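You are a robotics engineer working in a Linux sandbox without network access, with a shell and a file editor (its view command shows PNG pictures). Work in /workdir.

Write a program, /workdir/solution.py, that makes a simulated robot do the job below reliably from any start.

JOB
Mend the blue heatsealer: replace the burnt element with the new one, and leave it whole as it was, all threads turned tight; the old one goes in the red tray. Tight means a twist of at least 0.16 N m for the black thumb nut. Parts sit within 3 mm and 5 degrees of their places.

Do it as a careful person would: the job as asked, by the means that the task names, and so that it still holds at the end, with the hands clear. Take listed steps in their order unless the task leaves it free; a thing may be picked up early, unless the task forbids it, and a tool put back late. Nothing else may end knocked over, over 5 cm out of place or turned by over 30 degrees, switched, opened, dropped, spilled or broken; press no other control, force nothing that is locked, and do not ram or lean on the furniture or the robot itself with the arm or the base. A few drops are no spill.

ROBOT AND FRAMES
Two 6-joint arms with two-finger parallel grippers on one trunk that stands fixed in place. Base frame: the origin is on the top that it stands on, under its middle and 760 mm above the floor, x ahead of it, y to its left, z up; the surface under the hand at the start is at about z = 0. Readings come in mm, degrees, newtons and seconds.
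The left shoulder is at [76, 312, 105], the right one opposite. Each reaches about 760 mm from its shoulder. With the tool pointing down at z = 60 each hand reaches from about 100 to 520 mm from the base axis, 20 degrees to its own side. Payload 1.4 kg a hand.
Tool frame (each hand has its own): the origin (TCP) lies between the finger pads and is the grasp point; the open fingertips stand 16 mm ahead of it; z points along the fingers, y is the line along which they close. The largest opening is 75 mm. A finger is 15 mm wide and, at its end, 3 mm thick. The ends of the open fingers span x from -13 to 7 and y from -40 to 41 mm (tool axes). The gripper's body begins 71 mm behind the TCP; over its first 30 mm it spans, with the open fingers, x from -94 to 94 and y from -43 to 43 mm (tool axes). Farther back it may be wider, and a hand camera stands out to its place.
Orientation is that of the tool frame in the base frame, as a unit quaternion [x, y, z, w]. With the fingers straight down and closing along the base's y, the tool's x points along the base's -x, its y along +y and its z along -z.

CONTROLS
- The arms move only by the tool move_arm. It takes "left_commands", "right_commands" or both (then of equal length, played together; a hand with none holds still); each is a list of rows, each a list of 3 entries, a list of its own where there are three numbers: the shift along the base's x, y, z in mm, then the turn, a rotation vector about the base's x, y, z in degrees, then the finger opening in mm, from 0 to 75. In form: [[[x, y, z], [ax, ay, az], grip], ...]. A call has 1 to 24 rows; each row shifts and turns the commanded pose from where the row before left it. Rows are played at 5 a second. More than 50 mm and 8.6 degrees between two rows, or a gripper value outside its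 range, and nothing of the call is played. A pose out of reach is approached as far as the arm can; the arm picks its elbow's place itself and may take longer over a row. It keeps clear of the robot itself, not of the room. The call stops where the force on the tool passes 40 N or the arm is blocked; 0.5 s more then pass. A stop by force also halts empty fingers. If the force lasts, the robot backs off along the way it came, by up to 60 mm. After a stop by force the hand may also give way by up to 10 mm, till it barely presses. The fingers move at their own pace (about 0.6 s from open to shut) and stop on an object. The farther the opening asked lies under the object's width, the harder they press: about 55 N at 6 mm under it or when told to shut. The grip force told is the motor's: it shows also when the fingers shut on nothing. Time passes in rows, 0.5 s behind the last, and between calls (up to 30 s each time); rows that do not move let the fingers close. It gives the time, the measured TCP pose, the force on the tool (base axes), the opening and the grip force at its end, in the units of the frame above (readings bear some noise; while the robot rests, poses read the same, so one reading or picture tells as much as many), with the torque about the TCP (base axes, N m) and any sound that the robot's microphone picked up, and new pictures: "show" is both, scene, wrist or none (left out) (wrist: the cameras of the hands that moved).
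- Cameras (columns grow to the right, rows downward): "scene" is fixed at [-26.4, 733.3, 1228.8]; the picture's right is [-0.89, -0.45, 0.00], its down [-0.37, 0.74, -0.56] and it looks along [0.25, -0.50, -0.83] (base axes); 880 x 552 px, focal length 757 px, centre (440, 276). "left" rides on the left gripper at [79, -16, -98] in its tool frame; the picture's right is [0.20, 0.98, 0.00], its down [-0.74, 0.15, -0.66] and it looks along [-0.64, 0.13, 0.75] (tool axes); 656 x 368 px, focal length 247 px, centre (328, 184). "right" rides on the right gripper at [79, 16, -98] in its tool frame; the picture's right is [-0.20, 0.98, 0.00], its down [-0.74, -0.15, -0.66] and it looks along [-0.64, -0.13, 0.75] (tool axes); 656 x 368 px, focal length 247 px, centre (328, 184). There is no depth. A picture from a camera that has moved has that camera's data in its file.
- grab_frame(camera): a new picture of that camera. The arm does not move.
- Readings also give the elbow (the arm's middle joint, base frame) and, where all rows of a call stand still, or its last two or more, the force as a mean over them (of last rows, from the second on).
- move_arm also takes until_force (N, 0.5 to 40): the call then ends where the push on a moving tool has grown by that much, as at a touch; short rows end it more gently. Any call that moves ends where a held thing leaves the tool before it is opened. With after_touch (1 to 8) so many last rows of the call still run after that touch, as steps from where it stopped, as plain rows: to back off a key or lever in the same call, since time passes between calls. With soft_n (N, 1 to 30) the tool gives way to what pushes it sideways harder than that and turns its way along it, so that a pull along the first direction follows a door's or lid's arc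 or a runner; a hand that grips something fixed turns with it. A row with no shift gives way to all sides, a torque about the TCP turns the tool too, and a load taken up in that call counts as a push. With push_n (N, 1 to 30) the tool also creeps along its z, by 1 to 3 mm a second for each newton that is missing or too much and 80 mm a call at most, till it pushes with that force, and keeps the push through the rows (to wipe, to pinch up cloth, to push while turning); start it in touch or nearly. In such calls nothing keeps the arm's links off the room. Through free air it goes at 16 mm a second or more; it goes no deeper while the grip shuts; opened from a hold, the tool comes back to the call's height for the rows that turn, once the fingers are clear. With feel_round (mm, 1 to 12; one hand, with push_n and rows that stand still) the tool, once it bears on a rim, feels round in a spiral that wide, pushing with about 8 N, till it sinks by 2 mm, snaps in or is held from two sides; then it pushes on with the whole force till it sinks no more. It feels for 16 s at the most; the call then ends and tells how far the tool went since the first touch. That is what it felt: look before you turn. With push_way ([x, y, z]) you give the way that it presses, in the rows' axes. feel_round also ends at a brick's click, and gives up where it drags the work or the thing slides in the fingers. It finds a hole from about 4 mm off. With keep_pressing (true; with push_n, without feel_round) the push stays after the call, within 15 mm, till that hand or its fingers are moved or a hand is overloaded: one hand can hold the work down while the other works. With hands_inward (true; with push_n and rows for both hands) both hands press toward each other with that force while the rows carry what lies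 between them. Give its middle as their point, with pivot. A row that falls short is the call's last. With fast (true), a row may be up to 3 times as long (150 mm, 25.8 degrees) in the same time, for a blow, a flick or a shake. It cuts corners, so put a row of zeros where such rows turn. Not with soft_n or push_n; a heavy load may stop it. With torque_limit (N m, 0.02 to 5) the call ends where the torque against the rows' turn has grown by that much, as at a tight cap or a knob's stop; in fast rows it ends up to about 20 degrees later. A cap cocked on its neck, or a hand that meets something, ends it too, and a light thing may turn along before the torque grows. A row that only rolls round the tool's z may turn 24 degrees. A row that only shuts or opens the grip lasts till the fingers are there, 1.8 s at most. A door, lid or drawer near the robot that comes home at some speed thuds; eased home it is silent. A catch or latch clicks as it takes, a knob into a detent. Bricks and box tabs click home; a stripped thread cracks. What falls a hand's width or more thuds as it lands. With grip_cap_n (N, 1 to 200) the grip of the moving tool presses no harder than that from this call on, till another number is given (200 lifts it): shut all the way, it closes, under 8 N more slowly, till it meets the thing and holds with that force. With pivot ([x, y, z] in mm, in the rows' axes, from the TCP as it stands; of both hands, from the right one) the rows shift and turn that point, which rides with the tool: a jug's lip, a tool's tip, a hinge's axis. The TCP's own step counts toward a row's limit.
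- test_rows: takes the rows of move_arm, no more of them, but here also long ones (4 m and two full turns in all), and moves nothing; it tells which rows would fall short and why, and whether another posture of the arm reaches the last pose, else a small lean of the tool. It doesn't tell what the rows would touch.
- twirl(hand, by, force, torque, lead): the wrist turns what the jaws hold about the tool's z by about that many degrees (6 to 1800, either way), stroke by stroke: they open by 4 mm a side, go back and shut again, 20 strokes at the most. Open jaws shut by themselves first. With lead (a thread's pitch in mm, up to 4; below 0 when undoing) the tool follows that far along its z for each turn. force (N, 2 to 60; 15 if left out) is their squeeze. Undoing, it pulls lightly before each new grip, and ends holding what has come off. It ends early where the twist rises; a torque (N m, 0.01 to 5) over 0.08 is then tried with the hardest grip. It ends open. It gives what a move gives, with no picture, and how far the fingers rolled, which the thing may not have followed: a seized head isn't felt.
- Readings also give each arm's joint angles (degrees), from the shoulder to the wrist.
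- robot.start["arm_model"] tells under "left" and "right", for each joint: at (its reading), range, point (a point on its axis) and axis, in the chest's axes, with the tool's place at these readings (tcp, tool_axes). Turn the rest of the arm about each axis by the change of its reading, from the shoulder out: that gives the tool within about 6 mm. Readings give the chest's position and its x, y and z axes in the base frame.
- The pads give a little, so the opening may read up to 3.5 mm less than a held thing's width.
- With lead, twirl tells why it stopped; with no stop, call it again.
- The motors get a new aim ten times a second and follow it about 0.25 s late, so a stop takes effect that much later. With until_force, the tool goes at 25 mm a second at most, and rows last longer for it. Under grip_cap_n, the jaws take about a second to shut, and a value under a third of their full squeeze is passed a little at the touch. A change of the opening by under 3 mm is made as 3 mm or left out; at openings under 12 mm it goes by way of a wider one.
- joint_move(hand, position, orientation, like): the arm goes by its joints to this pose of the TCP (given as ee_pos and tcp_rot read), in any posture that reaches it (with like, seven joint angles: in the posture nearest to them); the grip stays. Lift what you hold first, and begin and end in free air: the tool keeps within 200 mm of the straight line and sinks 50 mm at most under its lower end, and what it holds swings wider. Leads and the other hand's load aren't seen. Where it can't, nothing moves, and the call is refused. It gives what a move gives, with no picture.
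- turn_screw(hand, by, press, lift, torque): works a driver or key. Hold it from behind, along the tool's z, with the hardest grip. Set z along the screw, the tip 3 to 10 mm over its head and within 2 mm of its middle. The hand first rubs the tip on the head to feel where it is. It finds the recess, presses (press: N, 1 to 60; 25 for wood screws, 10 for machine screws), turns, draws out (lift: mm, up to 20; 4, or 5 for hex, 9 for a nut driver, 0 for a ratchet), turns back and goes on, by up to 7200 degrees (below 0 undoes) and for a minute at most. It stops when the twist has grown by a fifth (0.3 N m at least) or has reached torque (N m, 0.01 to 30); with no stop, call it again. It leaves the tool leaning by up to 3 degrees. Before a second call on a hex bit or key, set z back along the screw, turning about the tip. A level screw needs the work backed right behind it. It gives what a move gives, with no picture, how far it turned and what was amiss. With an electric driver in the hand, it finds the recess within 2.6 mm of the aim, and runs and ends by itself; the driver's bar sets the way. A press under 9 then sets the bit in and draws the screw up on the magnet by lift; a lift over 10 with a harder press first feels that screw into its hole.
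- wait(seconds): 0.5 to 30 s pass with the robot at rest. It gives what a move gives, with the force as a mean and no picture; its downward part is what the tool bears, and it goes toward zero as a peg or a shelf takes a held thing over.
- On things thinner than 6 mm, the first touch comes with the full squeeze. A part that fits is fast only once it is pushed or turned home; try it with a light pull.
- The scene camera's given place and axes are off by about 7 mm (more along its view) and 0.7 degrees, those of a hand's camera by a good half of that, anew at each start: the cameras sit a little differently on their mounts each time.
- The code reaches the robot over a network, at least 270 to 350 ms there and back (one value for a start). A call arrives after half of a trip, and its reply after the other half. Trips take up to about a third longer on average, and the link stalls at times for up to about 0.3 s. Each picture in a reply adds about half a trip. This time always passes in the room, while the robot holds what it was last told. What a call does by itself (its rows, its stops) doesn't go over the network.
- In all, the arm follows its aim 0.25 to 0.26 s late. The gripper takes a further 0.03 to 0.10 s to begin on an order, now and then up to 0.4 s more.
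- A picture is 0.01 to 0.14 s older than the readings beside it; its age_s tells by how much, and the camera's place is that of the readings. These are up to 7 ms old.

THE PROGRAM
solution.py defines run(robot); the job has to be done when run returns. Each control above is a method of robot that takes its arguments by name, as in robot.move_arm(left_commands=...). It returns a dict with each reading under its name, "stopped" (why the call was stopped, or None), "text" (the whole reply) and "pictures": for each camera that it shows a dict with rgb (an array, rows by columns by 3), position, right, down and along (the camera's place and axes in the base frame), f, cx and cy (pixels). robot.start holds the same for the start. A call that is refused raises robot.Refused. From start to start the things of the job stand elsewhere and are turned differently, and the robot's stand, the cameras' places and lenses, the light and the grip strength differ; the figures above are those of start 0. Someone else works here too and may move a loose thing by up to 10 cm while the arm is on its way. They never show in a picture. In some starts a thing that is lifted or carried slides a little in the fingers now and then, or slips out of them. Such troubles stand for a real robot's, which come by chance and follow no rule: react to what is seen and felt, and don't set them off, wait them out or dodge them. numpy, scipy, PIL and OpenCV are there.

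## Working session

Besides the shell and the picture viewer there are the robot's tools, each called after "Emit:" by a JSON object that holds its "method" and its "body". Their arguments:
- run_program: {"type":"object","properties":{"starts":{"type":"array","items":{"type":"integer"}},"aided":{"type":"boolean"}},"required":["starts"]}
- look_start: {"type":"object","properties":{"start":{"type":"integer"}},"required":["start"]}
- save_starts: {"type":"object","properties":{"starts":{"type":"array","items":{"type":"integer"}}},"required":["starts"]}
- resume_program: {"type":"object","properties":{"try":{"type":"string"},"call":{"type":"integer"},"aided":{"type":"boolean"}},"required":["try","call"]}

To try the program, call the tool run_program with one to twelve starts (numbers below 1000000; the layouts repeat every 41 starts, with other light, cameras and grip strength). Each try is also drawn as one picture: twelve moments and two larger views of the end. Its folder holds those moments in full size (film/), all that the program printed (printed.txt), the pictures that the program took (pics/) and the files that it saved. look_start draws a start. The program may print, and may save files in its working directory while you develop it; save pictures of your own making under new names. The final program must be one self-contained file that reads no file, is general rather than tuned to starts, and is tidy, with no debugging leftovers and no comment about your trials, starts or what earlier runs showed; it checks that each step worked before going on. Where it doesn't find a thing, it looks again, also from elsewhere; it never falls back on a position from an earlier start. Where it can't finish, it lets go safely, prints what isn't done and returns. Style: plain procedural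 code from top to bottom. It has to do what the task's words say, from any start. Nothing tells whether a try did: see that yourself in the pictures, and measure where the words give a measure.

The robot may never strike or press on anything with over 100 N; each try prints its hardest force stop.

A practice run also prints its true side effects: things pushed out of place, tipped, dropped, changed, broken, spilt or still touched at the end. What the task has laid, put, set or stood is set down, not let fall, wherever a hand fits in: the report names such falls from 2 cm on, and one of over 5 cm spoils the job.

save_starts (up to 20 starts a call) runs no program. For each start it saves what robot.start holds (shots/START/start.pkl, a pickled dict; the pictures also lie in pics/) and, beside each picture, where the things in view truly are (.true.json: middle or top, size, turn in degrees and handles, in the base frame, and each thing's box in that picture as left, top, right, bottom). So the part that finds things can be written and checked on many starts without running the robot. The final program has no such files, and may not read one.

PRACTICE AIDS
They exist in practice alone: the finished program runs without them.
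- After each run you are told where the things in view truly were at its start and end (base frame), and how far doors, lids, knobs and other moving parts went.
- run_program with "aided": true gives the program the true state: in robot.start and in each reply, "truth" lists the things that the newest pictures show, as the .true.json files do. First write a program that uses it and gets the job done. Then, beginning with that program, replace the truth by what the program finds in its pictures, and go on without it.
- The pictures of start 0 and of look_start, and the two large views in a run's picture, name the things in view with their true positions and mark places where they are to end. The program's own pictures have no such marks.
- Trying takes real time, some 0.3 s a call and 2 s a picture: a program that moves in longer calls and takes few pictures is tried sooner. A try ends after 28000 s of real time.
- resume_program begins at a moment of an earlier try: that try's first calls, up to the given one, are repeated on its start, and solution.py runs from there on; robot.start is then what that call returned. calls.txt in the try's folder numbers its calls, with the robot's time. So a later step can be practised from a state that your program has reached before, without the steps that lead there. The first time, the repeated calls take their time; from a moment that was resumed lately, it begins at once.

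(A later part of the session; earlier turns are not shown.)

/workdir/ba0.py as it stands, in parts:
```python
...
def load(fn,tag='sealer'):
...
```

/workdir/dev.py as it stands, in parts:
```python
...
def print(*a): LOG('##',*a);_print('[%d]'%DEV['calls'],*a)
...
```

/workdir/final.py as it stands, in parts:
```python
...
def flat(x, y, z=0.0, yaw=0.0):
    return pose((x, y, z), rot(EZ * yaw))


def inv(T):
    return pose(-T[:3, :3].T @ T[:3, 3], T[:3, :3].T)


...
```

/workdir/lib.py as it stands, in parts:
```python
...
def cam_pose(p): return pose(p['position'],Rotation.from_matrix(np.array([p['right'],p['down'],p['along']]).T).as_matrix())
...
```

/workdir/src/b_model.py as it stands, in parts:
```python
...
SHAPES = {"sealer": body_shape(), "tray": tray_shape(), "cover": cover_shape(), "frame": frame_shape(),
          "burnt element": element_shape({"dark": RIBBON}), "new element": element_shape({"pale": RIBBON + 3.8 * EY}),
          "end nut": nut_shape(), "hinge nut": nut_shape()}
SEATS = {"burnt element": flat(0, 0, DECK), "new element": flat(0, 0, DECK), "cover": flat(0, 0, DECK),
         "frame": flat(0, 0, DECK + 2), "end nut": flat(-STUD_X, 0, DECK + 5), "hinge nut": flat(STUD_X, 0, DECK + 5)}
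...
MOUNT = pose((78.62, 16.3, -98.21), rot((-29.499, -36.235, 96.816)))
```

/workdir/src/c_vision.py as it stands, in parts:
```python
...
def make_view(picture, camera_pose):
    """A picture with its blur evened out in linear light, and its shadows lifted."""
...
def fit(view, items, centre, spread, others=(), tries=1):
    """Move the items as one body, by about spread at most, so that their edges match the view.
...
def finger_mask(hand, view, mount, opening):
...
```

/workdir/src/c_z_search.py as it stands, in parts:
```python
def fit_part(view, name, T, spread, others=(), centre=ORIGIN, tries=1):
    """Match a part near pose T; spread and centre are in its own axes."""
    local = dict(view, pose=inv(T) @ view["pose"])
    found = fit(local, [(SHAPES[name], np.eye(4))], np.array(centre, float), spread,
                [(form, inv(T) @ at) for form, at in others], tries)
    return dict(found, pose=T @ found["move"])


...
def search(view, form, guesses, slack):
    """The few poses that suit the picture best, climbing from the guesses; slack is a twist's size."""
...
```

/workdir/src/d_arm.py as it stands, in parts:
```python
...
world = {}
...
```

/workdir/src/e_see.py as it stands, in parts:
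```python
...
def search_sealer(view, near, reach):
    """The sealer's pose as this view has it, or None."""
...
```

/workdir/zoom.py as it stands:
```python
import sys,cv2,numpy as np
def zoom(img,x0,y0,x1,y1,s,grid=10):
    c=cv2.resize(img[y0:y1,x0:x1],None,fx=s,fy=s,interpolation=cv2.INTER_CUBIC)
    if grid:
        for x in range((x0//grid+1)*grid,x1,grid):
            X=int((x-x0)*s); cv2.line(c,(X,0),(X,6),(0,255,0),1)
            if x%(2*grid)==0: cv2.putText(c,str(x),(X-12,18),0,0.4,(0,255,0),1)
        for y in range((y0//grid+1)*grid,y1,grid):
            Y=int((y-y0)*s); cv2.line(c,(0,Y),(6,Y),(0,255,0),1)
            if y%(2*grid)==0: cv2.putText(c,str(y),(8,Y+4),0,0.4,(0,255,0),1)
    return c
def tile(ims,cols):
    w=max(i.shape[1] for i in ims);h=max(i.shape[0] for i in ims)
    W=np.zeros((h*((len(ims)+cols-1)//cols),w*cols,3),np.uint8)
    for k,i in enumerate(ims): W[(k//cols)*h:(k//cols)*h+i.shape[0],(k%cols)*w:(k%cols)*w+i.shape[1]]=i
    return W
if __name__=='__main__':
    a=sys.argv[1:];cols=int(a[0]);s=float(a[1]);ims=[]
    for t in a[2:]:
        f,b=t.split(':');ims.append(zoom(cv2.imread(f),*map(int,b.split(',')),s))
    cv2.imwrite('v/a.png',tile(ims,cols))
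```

Emit:
{"method": "run_program", "body": {"starts": [40,401,402,405,411,414,418,421,427,432,439,445], "aided": false}}

```text
start 40: the program ran to its end; ended at 1132 s after 603 calls; force stops 0; side effects: none; picture: runs/054_start40/film.png
truly, at the start (base frame, mm): element middle [260.0, -130.0, 18.0], turned -90.0 degrees; brown element cover middle [400.0, 38.0, 65.0], turned -90.0 degrees; clamp frame middle [400.0, 38.0, 68.0], turned -90.0 degrees; black thumb nut middle [400.0, 152.0, 73.0], turned -90.0 degrees; black thumb nut middle [400.0, -76.0, 73.0], turned -90.0 degrees; burnt element middle [400.0, 38.0, 64.0], turned -90.0 degrees; scrap tray top [440.0, -270.0, 4.0], turned 0.0 degrees; red tray middle [440.0, -270.0, 11.0], turned 0.0 degrees; blue heatsealer middle [394.0, 154.0, 167.0], turned -90.0 degrees; leaflet middle [727.0, -52.0, 133.0], turned -92.0 degrees; filled white mailer middle [427.0, 841.0, 23.0], turned 90.0 degrees
truly, at the end (base frame, mm): element middle [401.0, 39.0, 64.0], turned -90.0 degrees; brown element cover middle [400.0, 40.0, 65.0], turned -90.0 degrees; clamp frame middle [400.0, 38.0, 68.0], turned -90.0 degrees; black thumb nut middle [400.0, 152.0, 73.0], turned -66.0 degrees; black thumb nut middle [400.0, -76.0, 73.0], turned -165.0 degrees; burnt element middle [438.0, -270.0, 8.0], turned 180.0 degrees; scrap tray top [440.0, -270.0, 4.0], turned 0.0 degrees; red tray middle [440.0, -270.0, 11.0], turned 0.0 degrees; filled white mailer middle [427.0, 841.0, 23.0], turned 90.0 degrees; blue heatsealer middle [394.0, 154.0, 167.0], turned -90.0 degrees
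the end nut is tight at a reading of 0.34 N m
the hinge nut is tight at a reading of 0.36 N m
the sealer is mended

start 401: the program ran to its end; ended at 1184 s after 665 calls; force stops 0; side effects: none; picture: runs/054_start401/film.png
truly, at the start (base frame, mm): element middle [260.0, -130.0, 18.0], turned -90.0 degrees; brown element cover middle [400.0, 38.0, 65.0], turned -90.0 degrees; clamp frame middle [400.0, 38.0, 68.0], turned -90.0 degrees; black thumb nut middle [400.0, 152.0, 73.0], turned -90.0 degrees; black thumb nut middle [400.0, -76.0, 73.0], turned -90.0 degrees; burnt element middle [400.0, 38.0, 64.0], turned -90.0 degrees; scrap tray top [440.0, -270.0, 4.0], turned 0.0 degrees; red tray middle [440.0, -270.0, 11.0], turned 0.0 degrees; blue heatsealer middle [394.0, 154.0, 167.0], turned -90.0 degrees; leaflet middle [621.0, 32.0, 133.0], turned -93.0 degrees; filled white mailer middle [427.0, 841.0, 23.0], turned 90.0 degrees
truly, at the end (base frame, mm): element middle [401.0, 38.0, 64.0], turned -90.0 degrees; brown element cover middle [401.0, 38.0, 65.0], turned -90.0 degrees; clamp frame middle [401.0, 38.0, 68.0], turned -90.0 degrees; black thumb nut middle [400.0, 152.0, 73.0], turned -146.0 degrees; black thumb nut middle [401.0, -76.0, 73.0], turned -36.0 degrees; burnt element middle [439.0, -271.0, 8.0], turned 180.0 degrees; scrap tray top [440.0, -270.0, 4.0], turned 0.0 degrees; red tray middle [440.0, -270.0, 11.0], turned 0.0 degrees; filled white mailer middle [427.0, 841.0, 23.0], turned 90.0 degrees
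the end nut is tight at a reading of 0.34 N m
the hinge nut is tight at a reading of 0.34 N m
the sealer is mended

start 402: the program ran to its end; ended at 1088 s after 557 calls; force stops 0; side effects: none; picture: runs/054_start402/film.png
truly, at the start (base frame, mm): element middle [210.0, -130.0, 18.0], turned -90.0 degrees; brown element cover middle [350.0, 38.0, 65.0], turned -90.0 degrees; clamp frame middle [350.0, 38.0, 68.0], turned -90.0 degrees; black thumb nut middle [350.0, 152.0, 73.0], turned -90.0 degrees; black thumb nut middle [350.0, -76.0, 73.0], turned -90.0 degrees; burnt element middle [350.0, 38.0, 64.0], turned -90.0 degrees; scrap tray top [390.0, -270.0, 4.0], turned 0.0 degrees; blue heatsealer middle [344.0, 154.0, 167.0], turned -90.0 degrees; red tray middle [390.0, -270.0, 11.0], turned 0.0 degrees; leaflet middle [679.0, 0.0, 133.0], turned -104.0 degrees; bead basin middle [726.0, 406.0, 36.0], turned -84.0 degrees; bag of mixed beads middle [726.0, 406.0, 20.0], turned 90.0 degrees; bag of mixed beads middle [737.0, 424.0, 55.0], turned 140.0 degrees
truly, at the end (base frame, mm): element middle [350.0, 38.0, 64.0], turned -90.0 degrees; brown element cover middle [350.0, 39.0, 65.0], turned -90.0 degrees; clamp frame middle [350.0, 37.0, 68.0], turned -90.0 degrees; black thumb nut middle [350.0, 152.0, 73.0], turned -58.0 degrees; black thumb nut middle [350.0, -76.0, 73.0], turned -42.0 degrees; burnt element middle [391.0, -270.0, 8.0], turned 180.0 degrees; scrap tray top [390.0, -270.0, 4.0], turned 0.0 degrees; red tray middle [390.0, -270.0, 11.0], turned 0.0 degrees; filled white mailer middle [377.0, 841.0, 23.0], turned 90.0 degrees; blue heatsealer middle [344.0, 153.0, 167.0], turned -90.0 degrees
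the end nut is tight at a reading of 0.34 N m
the hinge nut is tight at a reading of 0.34 N m
the sealer is mended

start 405: the program ran to its end; ended at 1078 s after 568 calls; force stops 0; side effects: none; picture: runs/054_start405/film.png
truly, at the start (base frame, mm): element middle [210.0, -180.0, 18.0], turned -90.0 degrees; brown element cover middle [350.0, -12.0, 65.0], turned -90.0 degrees; clamp frame middle [350.0, -12.0, 68.0], turned -90.0 degrees; black thumb nut middle [350.0, 102.0, 73.0], turned -90.0 degrees; black thumb nut middle [350.0, -126.0, 73.0], turned -90.0 degrees; burnt element middle [350.0, -12.0, 64.0], turned -90.0 degrees; scrap tray top [390.0, -320.0, 4.0], turned 0.0 degrees; red tray middle [390.0, -320.0, 11.0], turned 0.0 degrees; blue heatsealer middle [344.0, 104.0, 167.0], turned -90.0 degrees; leaflet middle [577.0, -35.0, 133.0], turned -96.0 degrees; bead basin middle [726.0, 356.0, 36.0], turned -84.0 degrees; bag of mixed beads middle [726.0, 356.0, 20.0], turned 90.0 degrees; bag of mixed beads middle [737.0, 374.0, 55.0], turned 140.0 degrees
truly, at the end (base frame, mm): element middle [350.0, -12.0, 64.0], turned -90.0 degrees; brown element cover middle [350.0, -12.0, 65.0], turned -90.0 degrees; clamp frame middle [350.0, -12.0, 68.0], turned -90.0 degrees; black thumb nut middle [350.0, 102.0, 73.0], turned -86.0 degrees; black thumb nut middle [350.0, -126.0, 73.0], turned -36.0 degrees; burnt element middle [391.0, -320.0, 8.0], turned -180.0 degrees; scrap tray top [390.0, -320.0, 4.0], turned 0.0 degrees; red tray middle [390.0, -320.0, 11.0], turned 0.0 degrees; filled white mailer middle [377.0, 791.0, 23.0], turned 90.0 degrees
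the end nut is tight at a reading of 0.38 N m
the hinge nut is tight at a reading of 0.38 N m
the sealer is mended

start 411: the program ran to its end; ended at 1123 s after 623 calls; force stops 0; side effects: none; picture: runs/054_start411/film.png
truly, at the start (base frame, mm): element middle [260.0, -130.0, 18.0], turned -90.0 degrees; brown element cover middle [400.0, 38.0, 65.0], turned -90.0 degrees; clamp frame middle [400.0, 38.0, 68.0], turned -90.0 degrees; black thumb nut middle [400.0, 152.0, 73.0], turned -90.0 degrees; black thumb nut middle [400.0, -76.0, 73.0], turned -90.0 degrees; burnt element middle [400.0, 38.0, 64.0], turned -90.0 degrees; scrap tray top [440.0, -270.0, 4.0], turned 0.0 degrees; red tray middle [440.0, -270.0, 11.0], turned 0.0 degrees; leaflet middle [594.0, 18.0, 133.0], turned -94.0 degrees; blue heatsealer middle [394.0, 154.0, 167.0], turned -90.0 degrees; filled white mailer middle [427.0, 841.0, 23.0], turned 90.0 degrees
truly, at the end (base frame, mm): element middle [400.0, 38.0, 64.0], turned -90.0 degrees; brown element cover middle [400.0, 38.0, 65.0], turned -90.0 degrees; clamp frame middle [400.0, 38.0, 68.0], turned -90.0 degrees; black thumb nut middle [400.0, 152.0, 73.0], turned -60.0 degrees; black thumb nut middle [400.0, -76.0, 73.0], turned -35.0 degrees; burnt element middle [441.0, -270.0, 8.0], turned 180.0 degrees; scrap tray top [440.0, -270.0, 4.0], turned 0.0 degrees; red tray middle [440.0, -270.0, 11.0], turned 0.0 degrees; filled white mailer middle [427.0, 841.0, 23.0], turned 90.0 degrees; blue heatsealer middle [394.0, 153.0, 167.0], turned -90.0 degrees
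the end nut is tight at a reading of 0.35 N m
the hinge nut is tight at a reading of 0.34 N m
the sealer is mended

start 414: the program ran to its end; ended at 1084 s after 575 calls; force stops 0; side effects: none; picture: runs/054_start414/film.png
truly, at the start (base frame, mm): element middle [260.0, -80.0, 18.0], turned -90.0 degrees; brown element cover middle [400.0, 88.0, 65.0], turned -90.0 degrees; clamp frame middle [400.0, 88.0, 68.0], turned -90.0 degrees; black thumb nut middle [400.0, 202.0, 73.0], turned -90.0 degrees; black thumb nut middle [400.0, -26.0, 73.0], turned -90.0 degrees; burnt element middle [400.0, 88.0, 64.0], turned -90.0 degrees; scrap tray top [440.0, -220.0, 4.0], turned 0.0 degrees; blue heatsealer middle [394.0, 204.0, 167.0], turned -90.0 degrees; red tray middle [440.0, -220.0, 11.0], turned 0.0 degrees; leaflet middle [732.0, 31.0, 133.0], turned -102.0 degrees
truly, at the end (base frame, mm): element middle [401.0, 88.0, 64.0], turned -90.0 degrees; brown element cover middle [401.0, 88.0, 65.0], turned -90.0 degrees; clamp frame middle [401.0, 88.0, 68.0], turned -90.0 degrees; black thumb nut middle [400.0, 202.0, 73.0], turned -60.0 degrees; black thumb nut middle [400.0, -26.0, 73.0], turned -168.0 degrees; burnt element middle [440.0, -220.0, 8.0], turned 180.0 degrees; scrap tray top [440.0, -220.0, 4.0], turned 0.0 degrees; red tray middle [440.0, -220.0, 11.0], turned 0.0 degrees; blue heatsealer middle [394.0, 204.0, 167.0], turned -90.0 degrees; filled white mailer middle [427.0, 891.0, 23.0], turned 90.0 degrees
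the end nut is tight at a reading of 0.38 N m
the hinge nut is tight at a reading of 0.38 N m
the sealer is mended

start 418: the program ran to its end; ended at 1158 s after 560 calls; force stops 0; side effects: none; picture: runs/054_start418/film.png
truly, at the start (base frame, mm): element middle [210.0, -230.0, 18.0], turned -90.0 degrees; brown element cover middle [350.0, -62.0, 65.0], turned -90.0 degrees; clamp frame middle [350.0, -62.0, 68.0], turned -90.0 degrees; black thumb nut middle [350.0, 52.0, 73.0], turned -90.0 degrees; black thumb nut middle [350.0, -176.0, 73.0], turned -90.0 degrees; burnt element middle [350.0, -62.0, 64.0], turned -90.0 degrees; scrap tray top [390.0, -370.0, 4.0], turned 0.0 degrees; red tray middle [390.0, -370.0, 11.0], turned 0.0 degrees; leaflet middle [542.0, -80.0, 133.0], turned -97.0 degrees; blue heatsealer middle [344.0, 54.0, 167.0], turned -90.0 degrees; bead basin middle [726.0, 306.0, 36.0], turned -84.0 degrees; bag of mixed beads middle [726.0, 306.0, 20.0], turned 90.0 degrees; bag of mixed beads middle [737.0, 324.0, 55.0], turned 140.0 degrees; cream flask middle [722.0, 472.0, 73.0], turned 90.0 degrees; filled white mailer middle [377.0, 741.0, 23.0], turned 90.0 degrees
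truly, at the end (base frame, mm): element middle [350.0, -61.0, 64.0], turned -90.0 degrees; brown element cover middle [350.0, -62.0, 65.0], turned -90.0 degrees; clamp frame middle [350.0, -62.0, 68.0], turned -90.0 degrees; black thumb nut middle [350.0, 52.0, 73.0], turned -74.0 degrees; black thumb nut middle [349.0, -176.0, 73.0], turned -24.0 degrees; burnt element middle [389.0, -372.0, 8.0], turned 180.0 degrees; scrap tray top [390.0, -370.0, 4.0], turned 0.0 degrees; red tray middle [390.0, -370.0, 11.0], turned 0.0 degrees; filled white mailer middle [377.0, 741.0, 23.0], turned 90.0 degrees; leaflet middle [542.0, -80.0, 133.0], turned -97.0 degrees; blue heatsealer middle [344.0, 53.0, 167.0], turned -90.0 degrees
the end nut is tight at a reading of 0.34 N m
the hinge nut is tight at a reading of 0.34 N m
the sealer is mended

start 421: the program ran to its end; ended at 1143 s after 586 calls; force stops 0; side effects: none; picture: runs/054_start421/film.png
truly, at the start (base frame, mm): element middle [260.0, -130.0, 18.0], turned -90.0 degrees; brown element cover middle [400.0, 38.0, 65.0], turned -90.0 degrees; clamp frame middle [400.0, 38.0, 68.0], turned -90.0 degrees; black thumb nut middle [400.0, 152.0, 73.0], turned -90.0 degrees; black thumb nut middle [400.0, -76.0, 73.0], turned -90.0 degrees; burnt element middle [400.0, 38.0, 64.0], turned -90.0 degrees; scrap tray top [440.0, -270.0, 4.0], turned 0.0 degrees; red tray middle [440.0, -270.0, 11.0], turned 0.0 degrees; blue heatsealer middle [394.0, 154.0, 167.0], turned -90.0 degrees; leaflet middle [684.0, 20.0, 133.0], turned -77.0 degrees; filled white mailer middle [427.0, 841.0, 23.0], turned 90.0 degrees
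truly, at the end (base frame, mm): element middle [400.0, 37.0, 64.0], turned -90.0 degrees; brown element cover middle [400.0, 38.0, 65.0], turned -90.0 degrees; clamp frame middle [400.0, 37.0, 68.0], turned -90.0 degrees; black thumb nut middle [400.0, 152.0, 73.0], turned -148.0 degrees; black thumb nut middle [400.0, -76.0, 73.0], turned -39.0 degrees; burnt element middle [442.0, -270.0, 8.0], turned 180.0 degrees; scrap tray top [440.0, -270.0, 4.0], turned 0.0 degrees; red tray middle [440.0, -270.0, 11.0], turned 0.0 degrees; filled white mailer middle [427.0, 841.0, 23.0], turned 90.0 degrees; blue heatsealer middle [394.0, 153.0, 167.0], turned -90.0 degrees
the end nut is tight at a reading of 0.39 N m
the hinge nut is tight at a reading of 0.39 N m
the sealer is mended

start 427: the program ran to its end; ended at 1139 s after 610 calls; force stops 0; side effects: none; picture: runs/054_start427/film.png
truly, at the start (base frame, mm): element middle [260.0, -130.0, 18.0], turned -90.0 degrees; brown element cover middle [400.0, 38.0, 65.0], turned -90.0 degrees; clamp frame middle [400.0, 38.0, 68.0], turned -90.0 degrees; black thumb nut middle [400.0, 152.0, 73.0], turned -90.0 degrees; black thumb nut middle [400.0, -76.0, 73.0], turned -90.0 degrees; burnt element middle [400.0, 38.0, 64.0], turned -90.0 degrees; scrap tray top [440.0, -270.0, 4.0], turned 0.0 degrees; red tray middle [440.0, -270.0, 11.0], turned 0.0 degrees; blue heatsealer middle [394.0, 154.0, 167.0], turned -90.0 degrees; leaflet middle [729.0, -45.0, 133.0], turned -91.0 degrees; filled white mailer middle [427.0, 841.0, 23.0], turned 90.0 degrees
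truly, at the end (base frame, mm): element middle [399.0, 38.0, 64.0], turned -90.0 degrees; brown element cover middle [399.0, 39.0, 65.0], turned -90.0 degrees; clamp frame middle [400.0, 39.0, 68.0], turned -90.0 degrees; black thumb nut middle [400.0, 152.0, 73.0], turned -63.0 degrees; black thumb nut middle [400.0, -76.0, 73.0], turned -42.0 degrees; burnt element middle [438.0, -270.0, 8.0], turned -180.0 degrees; scrap tray top [440.0, -270.0, 4.0], turned 0.0 degrees; red tray middle [440.0, -270.0, 11.0], turned 0.0 degrees; filled white mailer middle [427.0, 841.0, 23.0], turned 90.0 degrees; blue heatsealer middle [394.0, 153.0, 167.0], turned -90.0 degrees
the end nut is tight at a reading of 0.38 N m
the hinge nut is tight at a reading of 0.35 N m
the sealer is mended

start 432: the program ran to its end; ended at 1164 s after 606 calls; force stops 0; side effects: none; picture: runs/054_start432/film.png
truly, at the start (base frame, mm): element middle [210.0, -80.0, 18.0], turned -90.0 degrees; brown element cover middle [350.0, 88.0, 65.0], turned -90.0 degrees; clamp frame middle [350.0, 88.0, 68.0], turned -90.0 degrees; black thumb nut middle [350.0, 202.0, 73.0], turned -90.0 degrees; black thumb nut middle [350.0, -26.0, 73.0], turned -90.0 degrees; burnt element middle [350.0, 88.0, 64.0], turned -90.0 degrees; scrap tray top [390.0, -220.0, 4.0], turned 0.0 degrees; red tray middle [390.0, -220.0, 11.0], turned 0.0 degrees; blue heatsealer middle [344.0, 204.0, 167.0], turned -90.0 degrees; bead basin middle [726.0, 456.0, 36.0], turned -84.0 degrees; bag of mixed beads middle [726.0, 456.0, 20.0], turned 90.0 degrees; leaflet middle [681.0, 31.0, 133.0], turned -89.0 degrees; bag of mixed beads middle [737.0, 474.0, 55.0], turned 140.0 degrees
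truly, at the end (base frame, mm): element middle [350.0, 88.0, 64.0], turned -90.0 degrees; brown element cover middle [350.0, 88.0, 65.0], turned -90.0 degrees; clamp frame middle [350.0, 88.0, 68.0], turned -90.0 degrees; black thumb nut middle [350.0, 202.0, 73.0], turned -139.0 degrees; black thumb nut middle [351.0, -26.0, 73.0], turned -128.0 degrees; burnt element middle [391.0, -221.0, 8.0], turned 179.0 degrees; scrap tray top [390.0, -220.0, 4.0], turned 0.0 degrees; red tray middle [390.0, -220.0, 11.0], turned 0.0 degrees; filled white mailer middle [377.0, 891.0, 23.0], turned 90.0 degrees; blue heatsealer middle [344.0, 203.0, 167.0], turned -90.0 degrees
trouble: the burnt element slipped out of the fingers
the end nut is tight at a reading of 0.35 N m
the hinge nut is tight at a reading of 0.40 N m
the sealer is mended

start 439: the program ran to its end; ended at 1090 s after 582 calls; force stops 0; side effects: none; picture: runs/054_start439/film.png
truly, at the start (base frame, mm): element middle [210.0, -80.0, 18.0], turned -90.0 degrees; brown element cover middle [350.0, 88.0, 65.0], turned -90.0 degrees; clamp frame middle [350.0, 88.0, 68.0], turned -90.0 degrees; black thumb nut middle [350.0, 202.0, 73.0], turned -90.0 degrees; black thumb nut middle [350.0, -26.0, 73.0], turned -90.0 degrees; burnt element middle [350.0, 88.0, 64.0], turned -90.0 degrees; scrap tray top [390.0, -220.0, 4.0], turned 0.0 degrees; red tray middle [390.0, -220.0, 11.0], turned 0.0 degrees; blue heatsealer middle [344.0, 204.0, 167.0], turned -90.0 degrees; leaflet middle [664.0, 61.0, 133.0], turned -92.0 degrees; bead basin middle [726.0, 456.0, 36.0], turned -84.0 degrees; bag of mixed beads middle [726.0, 456.0, 20.0], turned 90.0 degrees; bag of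 mixed beads middle [737.0, 474.0, 55.0], turned 140.0 degrees
truly, at the end (base frame, mm): element middle [350.0, 88.0, 64.0], turned -90.0 degrees; brown element cover middle [349.0, 89.0, 65.0], turned -90.0 degrees; clamp frame middle [350.0, 89.0, 68.0], turned -90.0 degrees; black thumb nut middle [350.0, 202.0, 73.0], turned -60.0 degrees; black thumb nut middle [350.0, -26.0, 73.0], turned -36.0 degrees; burnt element middle [392.0, -221.0, 8.0], turned 180.0 degrees; scrap tray top [390.0, -220.0, 4.0], turned 0.0 degrees; red tray middle [390.0, -220.0, 11.0], turned 0.0 degrees; blue heatsealer middle [344.0, 204.0, 167.0], turned -90.0 degrees; filled white mailer middle [377.0, 891.0, 23.0], turned 90.0 degrees
the end nut is tight at a reading of 0.37 N m
the hinge nut is tight at a reading of 0.36 N m
the sealer is mended

start 445: the program ran to its end; ended at 1089 s after 573 calls; force stops 0; side effects: none; picture: runs/054_start445/film.png
truly, at the start (base frame, mm): element middle [260.0, -130.0, 18.0], turned -90.0 degrees; brown element cover middle [400.0, 38.0, 65.0], turned -90.0 degrees; clamp frame middle [400.0, 38.0, 68.0], turned -90.0 degrees; black thumb nut middle [400.0, 152.0, 73.0], turned -90.0 degrees; black thumb nut middle [400.0, -76.0, 73.0], turned -90.0 degrees; burnt element middle [400.0, 38.0, 64.0], turned -90.0 degrees; scrap tray top [440.0, -270.0, 4.0], turned 0.0 degrees; red tray middle [440.0, -270.0, 11.0], turned 0.0 degrees; blue heatsealer middle [394.0, 154.0, 167.0], turned -90.0 degrees; leaflet middle [676.0, 21.0, 133.0], turned -95.0 degrees; filled white mailer middle [427.0, 841.0, 23.0], turned 90.0 degrees
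truly, at the end (base frame, mm): element middle [400.0, 38.0, 64.0], turned -90.0 degrees; brown element cover middle [401.0, 37.0, 65.0], turned -90.0 degrees; clamp frame middle [400.0, 37.0, 68.0], turned -90.0 degrees; black thumb nut middle [400.0, 152.0, 73.0], turned -62.0 degrees; burnt element middle [440.0, -271.0, 8.0], turned 180.0 degrees; scrap tray top [440.0, -270.0, 4.0], turned 0.0 degrees; red tray middle [440.0, -270.0, 11.0], turned 0.0 degrees; filled white mailer middle [427.0, 841.0, 23.0], turned 90.0 degrees; blue heatsealer middle [394.0, 153.0, 167.0], turned -90.0 degrees
the end nut is tight at a reading of 0.53 N m
the hinge nut is tight at a reading of 0.35 N m
the sealer is mended
```

View /workdir/runs/054_start445/film.png

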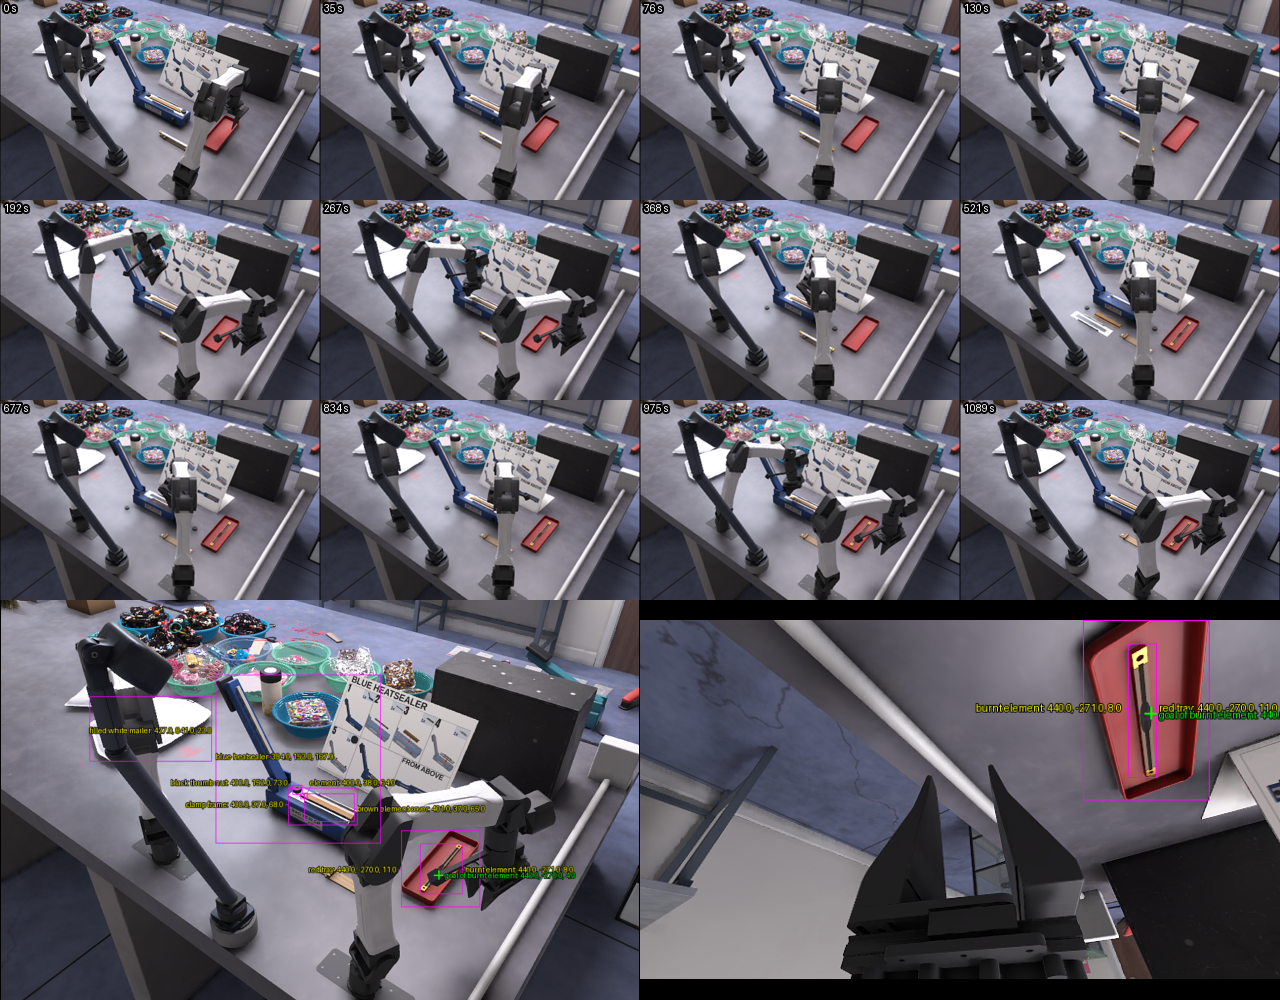

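View /workdir/runs/054_start432/film.png

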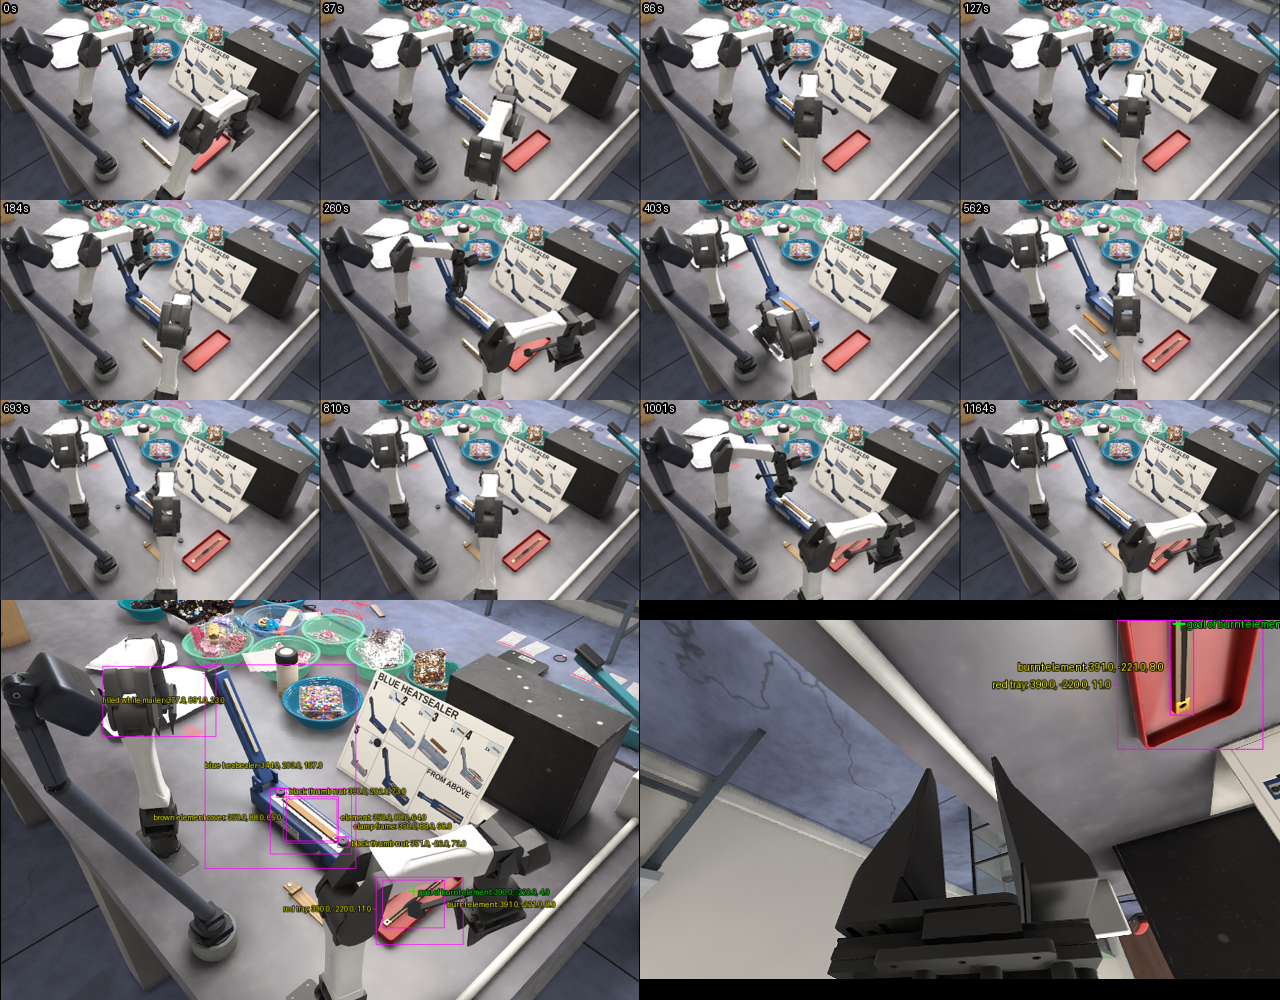

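```bash
cd /workdir; cp solution.py solution_054.py; ls runs/054_start445 runs/054_start445/film; ls runs/054_start445/pics | tail -40 | tr '\n' ' '; grep "swing" runs/053_start303/log.txt | tail -24 | cut -c1-130
```

```text
runs/054_start445:
calls.txt
film
film.png
pics
printed.txt
solution.py

runs/054_start445/film:
00_0s.png
01_35s.png
02_76s.png
03_130s.png
04_192s.png
05_267s.png
06_368s.png
07_521s.png
08_677s.png
09_834s.png
10_975s.png
11_1089s.png
479_right.json 479_right.png 482_right.json 482_right.png 484_right.json 484_right.png 486_right.json 486_right.png 488_right.json 488_right.png 490_right.json 490_right.png 535_right.json 535_right.png 538_left.json 538_left.png 540_left.json 540_left.png 545_left.json 545_left.png 549_left.json 549_left.png 552_left.json 552_left.png 561_left.json 561_left.png 565_left.json 565_left.png 568_left.json 568_left.png 570_left.json 570_left.png 572_left.json 572_left.png 574_left.json 574_left.png 576_left.json 576_left.png 628_left.json 628_left.png [785|1505]       swing -68>52 open [ 0.2 -0.  -1.7  0.1] F [ 0.8 -0.7  0.2] M -0.01 o 34.1 {1 calls}
[786|1507]       swing 52>-68 shut [-0.4 -0.6 -0.5  0.5] F [-1.   0.2  3.6] M 0.03 o 24.2 {1 calls}
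[787|1510]       swing -68>52 open [ 1.5 -0.4  0.7  0. ] F [ 1.1 -0.4  0.4] M -0.01 o 34.1 {1 calls}
[788|1513]       swing 52>-68 shut [-0.6 -1.1  1.9  0.6] F [ 0.5 -1.   6.8] M 0.05 o 24.2 {1 calls}
[789|1515]       swing -68>52 open [ 2.  -0.9  0.3  0. ] F [ 0.2 -0.6 -0.5] M -0.05 o 34.1 {1 calls}
[793|1521]       swing 52>-68 shut [-0.5  0.4  1.1  0.3] F [-0.5 -0.9  4.6] M 0.01 o 24.2 {1 calls}
[794|1524]       swing -68>52 open [ 0.8 -0.2 -0.3 -0.1] F [ 1.4 -0.7  0.1] M -0.02 o 34.1 {1 calls}
[795|1526]       swing 52>-68 shut [-0.5 -0.7  1.   0.4] F [ 0.6 -0.9  5.4] M 0.01 o 24.2 {1 calls}
[796|1529]       swing -68>52 open [ 1.5 -0.4 -0.9  0.1] F [ 1.6 -0.5  0.6] M 0.00 o 34.1 {1 calls}
[797|1532]       swing 52>-68 shut [ 0.  -0.9  0.6  0.6] F [ 1.9 -1.6  4.9] M 0.02 o 24.2 {1 calls}
[798|1535]       swing -68>52 open [ 2.  -1.2  0.4  0.3] F [ 0.8 -1.4  0.3] M -0.01 o 34.1 {1 calls}
[802|1540]       swing 52>-68 shut [-0.6 -0.1  1.3  0.3] F [-2.9 -0.4  4.9] M 0.04 o 24.2 {1 calls}
[803|1543]       swing -68>52 open [1.1 0.1 0.1 0. ] F [ 1.1 -1.6  0.5] M 0.00 o 34.1 {1 calls}
[804|1548]       swing 52>-68 shut [-0.8 -0.8  1.3  0.2] F [ 1.1 -1.1  3.6] M 0.04 o 24.2 {1 calls}
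[805|1551]       swing -68>52 open [ 1.4 -0.9 -2.1  0. ] F [-0.4  0.1 -0.1] M -0.01 o 34.1 {1 calls}
[808|1558]       swing 52>-68 shut [-0.4 -0.2  0.9  0.6] F [ 1.7 -0.2  4.2] M 0.04 o 24.2 {1 calls}
[809|1561]       swing -68>52 open [ 0.3  0.3 -0.9  0.1] F [ 0.1 -0.7  0.1] M 0.01 o 34.1 {1 calls}
[810|1564]       swing 52>-68 shut [ 0.1  0.5  0.8 97.2] F [0.  0.8 1.1] M -0.07 o 24.2 {1 calls}
[811|1565]       swing 30>26 shut [-0.4 -0.4  0.9  2.1] F [-0.4 -0.2  2.1] M 0.11 o 24.2 {1 calls}
[812|1566]       swing 26>22 shut [-0.4 -0.5  0.8  2.4] F [ 0.  -1.7  2.2] M 0.24 o 24.2 {1 calls}
[813|1567]       swing 22>18 shut [-0.3 -0.2  0.9  2.5] F [-0.2 -2.5  2.1] M 0.34 o 24.2 {1 calls}
[814|1568]       swing 18>14 shut [-0.5 -0.7  0.9  2.7] F [ 1.3 -2.7  3. ] M 0.31 o 24.2 {1 calls}
[815|1570]       swing 14>10 shut [-0.5 -0.5  0.9  3.2] F [ 0.3 -1.6  3.7] M 0.39 o 24.2 {1 calls}
[816|1571]       swing 10>13 shut [-0.2 -0.5 -0.   0. ] F [-1.4 -0.6  0.4] M -0.06 o 24.2 {1 calls}
```

```bash
cd /workdir && python - <<'E'
import cv2,json,numpy as np,glob
from lib import *
ims=[cv2.imread('runs/054_start445/pics/%s.png'%n) for n in ('490_right','535_right','576_left','628_left')]
cv2.imwrite('v/a.png',tile(ims,2))
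# end nut's height over its seat, measured in the picture taken after tightening
p=json.load(open('runs/054_start445/pics/535_right.json'));print(p.keys())
p=dict(p,rgb=cv2.imread('runs/054_start445/pics/535_right.png')[...,::-1].copy())
p.setdefault('f',p.get('focal'));
try:
    v=make_view(p,cam_pose(p));v['mask']=finger_mask('right',v,MOUNT,34)
    world.update(poses={},near={},fitted=['new element','cover','frame'],fixtures=[],fallen=set())
    S=search_sealer(v,np.array([400.,38,0]),120);print(S[:3,3])
    its=[(SHAPES[n],S@SEATS.get(n,np.eye(4))) for n in ('sealer','frame','cover')]
    f=fit_part(v,'end nut',S@SEATS['end nut']@flat(0,0,2),[.6,.6,3,.5,.5,1],its,tries=2);print((inv(S)@f['pose'])[:3,3],f['share'])
except Exception as e: print(repr(e),p.keys())
E
sed -n '488,536p' runs/054_start445/calls.txt | tr '\n' ';' | cut -c1-1200; grep -il "crack\|strip" runs/054_*/printed.txt runs/054_*/calls.txt
```

```text
dict_keys(['position', 'right', 'down', 'along', 'f', 'cx', 'cy', 'age_s'])
TypeError("'NoneType' object is not subscriptable") dict_keys(['position', 'right', 'down', 'along', 'f', 'cx', 'cy', 'age_s', 'rgb'])
488 910.8 s move_arm;489 912.0 s move_arm;490 913.9 s move_arm;491 914.9 s move_arm;492 921.4 s move_arm;493 922.8 s move_arm;494 924.2 s move_arm;495 925.3 s move_arm;496 927.0 s move_arm;497 928.0 s move_arm;498 929.7 s move_arm;499 930.7 s move_arm;500 931.7 s move_arm;501 932.8 s move_arm;502 933.8 s move_arm;503 934.8 s move_arm;504 935.9 s move_arm;505 936.9 s move_arm;506 937.9 s move_arm;507 939.5 s move_arm;508 940.6 s move_arm;509 941.6 s move_arm;510 942.7 s move_arm;511 944.5 s move_arm;512 946.1 s move_arm;513 947.1 s move_arm;514 949.4 s move_arm;515 950.4 s move_arm;516 953.0 s move_arm;517 954.0 s move_arm;518 957.5 s move_arm;519 958.5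 s move_arm;520 960.1 s move_arm;521 961.2 s move_arm;522 964.2 s move_arm;523 966.7 s move_arm;524 969.3 s move_arm;525 972.0 s move_arm;526 974.6 s move_arm;527 977.3 s move_arm;528 980.0 s move_arm;529 982.5 s move_arm;530 983.6 s move_arm;531 984.6 s move_arm;532 987.3 s move_arm;533 990.0 s move_arm;534 992.6 s move_arm;535 995.3 s move_arm;536 998.0 s move_arm;
```

View /workdir/v/a.png

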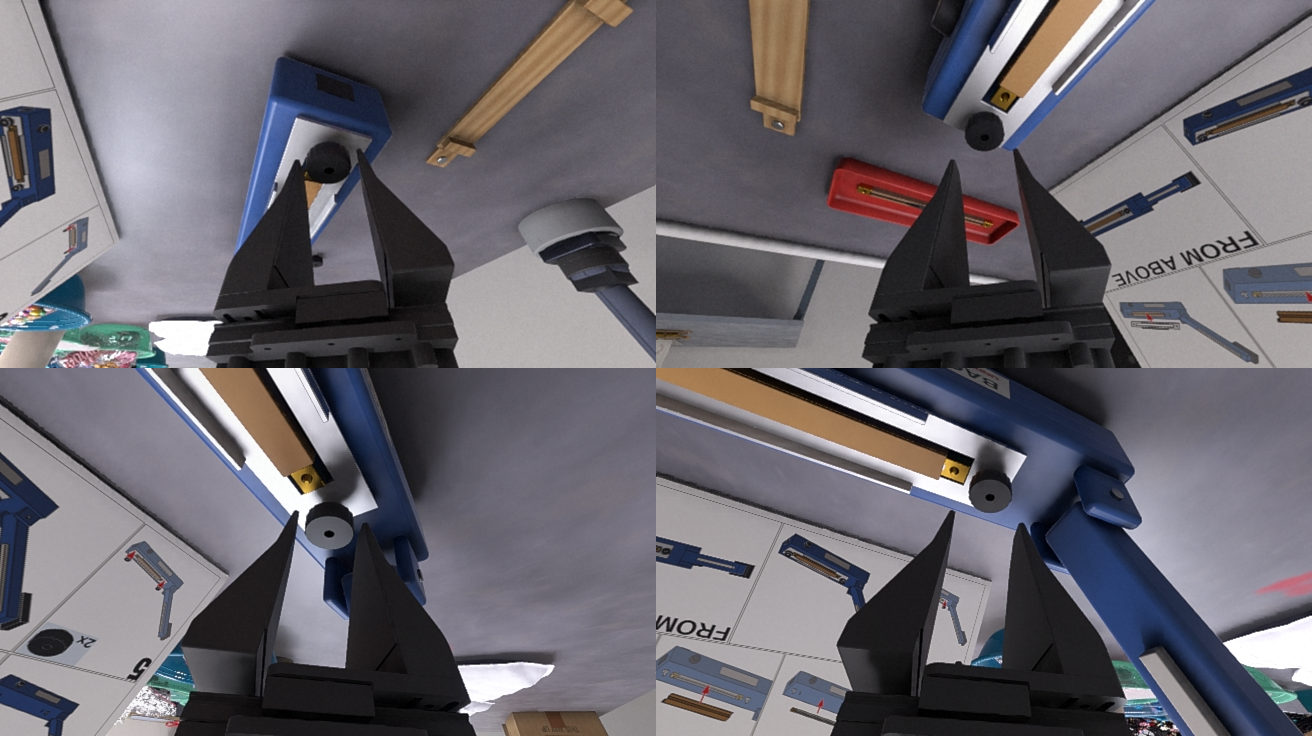

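```bash
cd /workdir && python - <<'E'
import cv2,json,numpy as np,glob,re
from lib import *
p=json.load(open('runs/054_start445/pics/535_right.json'))
p=dict(p,rgb=cv2.imread('runs/054_start445/pics/535_right.png')[...,::-1].copy())
v=make_view(p,cam_pose(p));v['mask']=finger_mask('right',v,MOUNT,34)
S=flat(400,38,0,90);its=[(SHAPES[n],S@SEATS.get(n,np.eye(4))) for n in ('sealer','frame','cover','new element')]
f=fit(v,its,v['pose'][:3,3],[15,15,15,5,5,5],tries=8);print(f['share'],f['count']);v['pose']=inv(f['move'])@v['pose']
f=fit_part(v,'end nut',S@SEATS['end nut']@flat(0,0,2),[1,1,3,.5,.5,1],its,tries=2);print('nut in sealer frame',(inv(S)@f['pose'])[:3,3],f['share'])
rows=[]
for fn in sorted(glob.glob('runs/*/log.txt')):
    M=[]
    for l in open(fn):
        m=re.search(r'swing (-?\d+)>(-?\d+) shut .* M (-?[\d.]+)',l)
        if m: M.append((int(m[1])-int(m[2]),float(m[3])))
        if 'is tight at' in l: rows.append((max(x[1] for x in M[-8:]),fn[5:-8],M[-6:]));M=[]
rows.sort(reverse=True);print(len(rows),np.percentile([r[0] for r in rows],[50,90,99]))
for r in rows[:10]: print(r)
E
grep -il "crack" runs/*/log.txt | head
```

```text
0.6986486486486484 185
nut in sealer frame [-113.19   -0.03   65.54] 0.8733333333333331
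142 [0.39 0.44 0.47]
(0.85, '020_start8', [(120, 0.1), (120, 0.85), (120, -0.49), (4, 0.15), (4, 0.58), (-3, 0.07)])
(0.48, '037_start39', [(4, 0.29), (4, 0.29), (4, 0.29), (4, 0.33), (4, 0.48), (-3, -0.02)])
(0.46, '045_start213', [(4, 0.29), (4, 0.3), (4, 0.33), (4, 0.33), (4, 0.46), (-3, 0.02)])
(0.46, '033_start19', [(4, 0.28), (4, 0.3), (4, 0.26), (4, 0.36), (4, 0.46), (-3, 0.18)])
(0.45, '050_start307', [(4, 0.25), (4, 0.27), (4, 0.29), (4, 0.38), (4, 0.45), (-3, 0.36)])
(0.45, '050_start304', [(4, 0.38), (4, 0.19), (4, 0.24), (4, 0.34), (4, 0.45), (-3, 0.05)])
(0.45, '045_start210', [(4, 0.18), (4, 0.28), (4, 0.27), (4, 0.35), (4, 0.45), (-3, 0.02)])
(0.45, '045_start205', [(4, 0.15), (4, 0.23), (4, 0.34), (4, 0.33), (4, 0.45), (-3, 0.29)])
(0.45, '037_start117', [(4, 0.21), (4, 0.27), (4, 0.32), (4, 0.33), (4, 0.45), (-3, 0.01)])
(0.45, '033_start13', [(4, 0.26), (4, 0.24), (4, 0.33), (4, 0.32), (4, 0.45), (-3, 0.27)])
```

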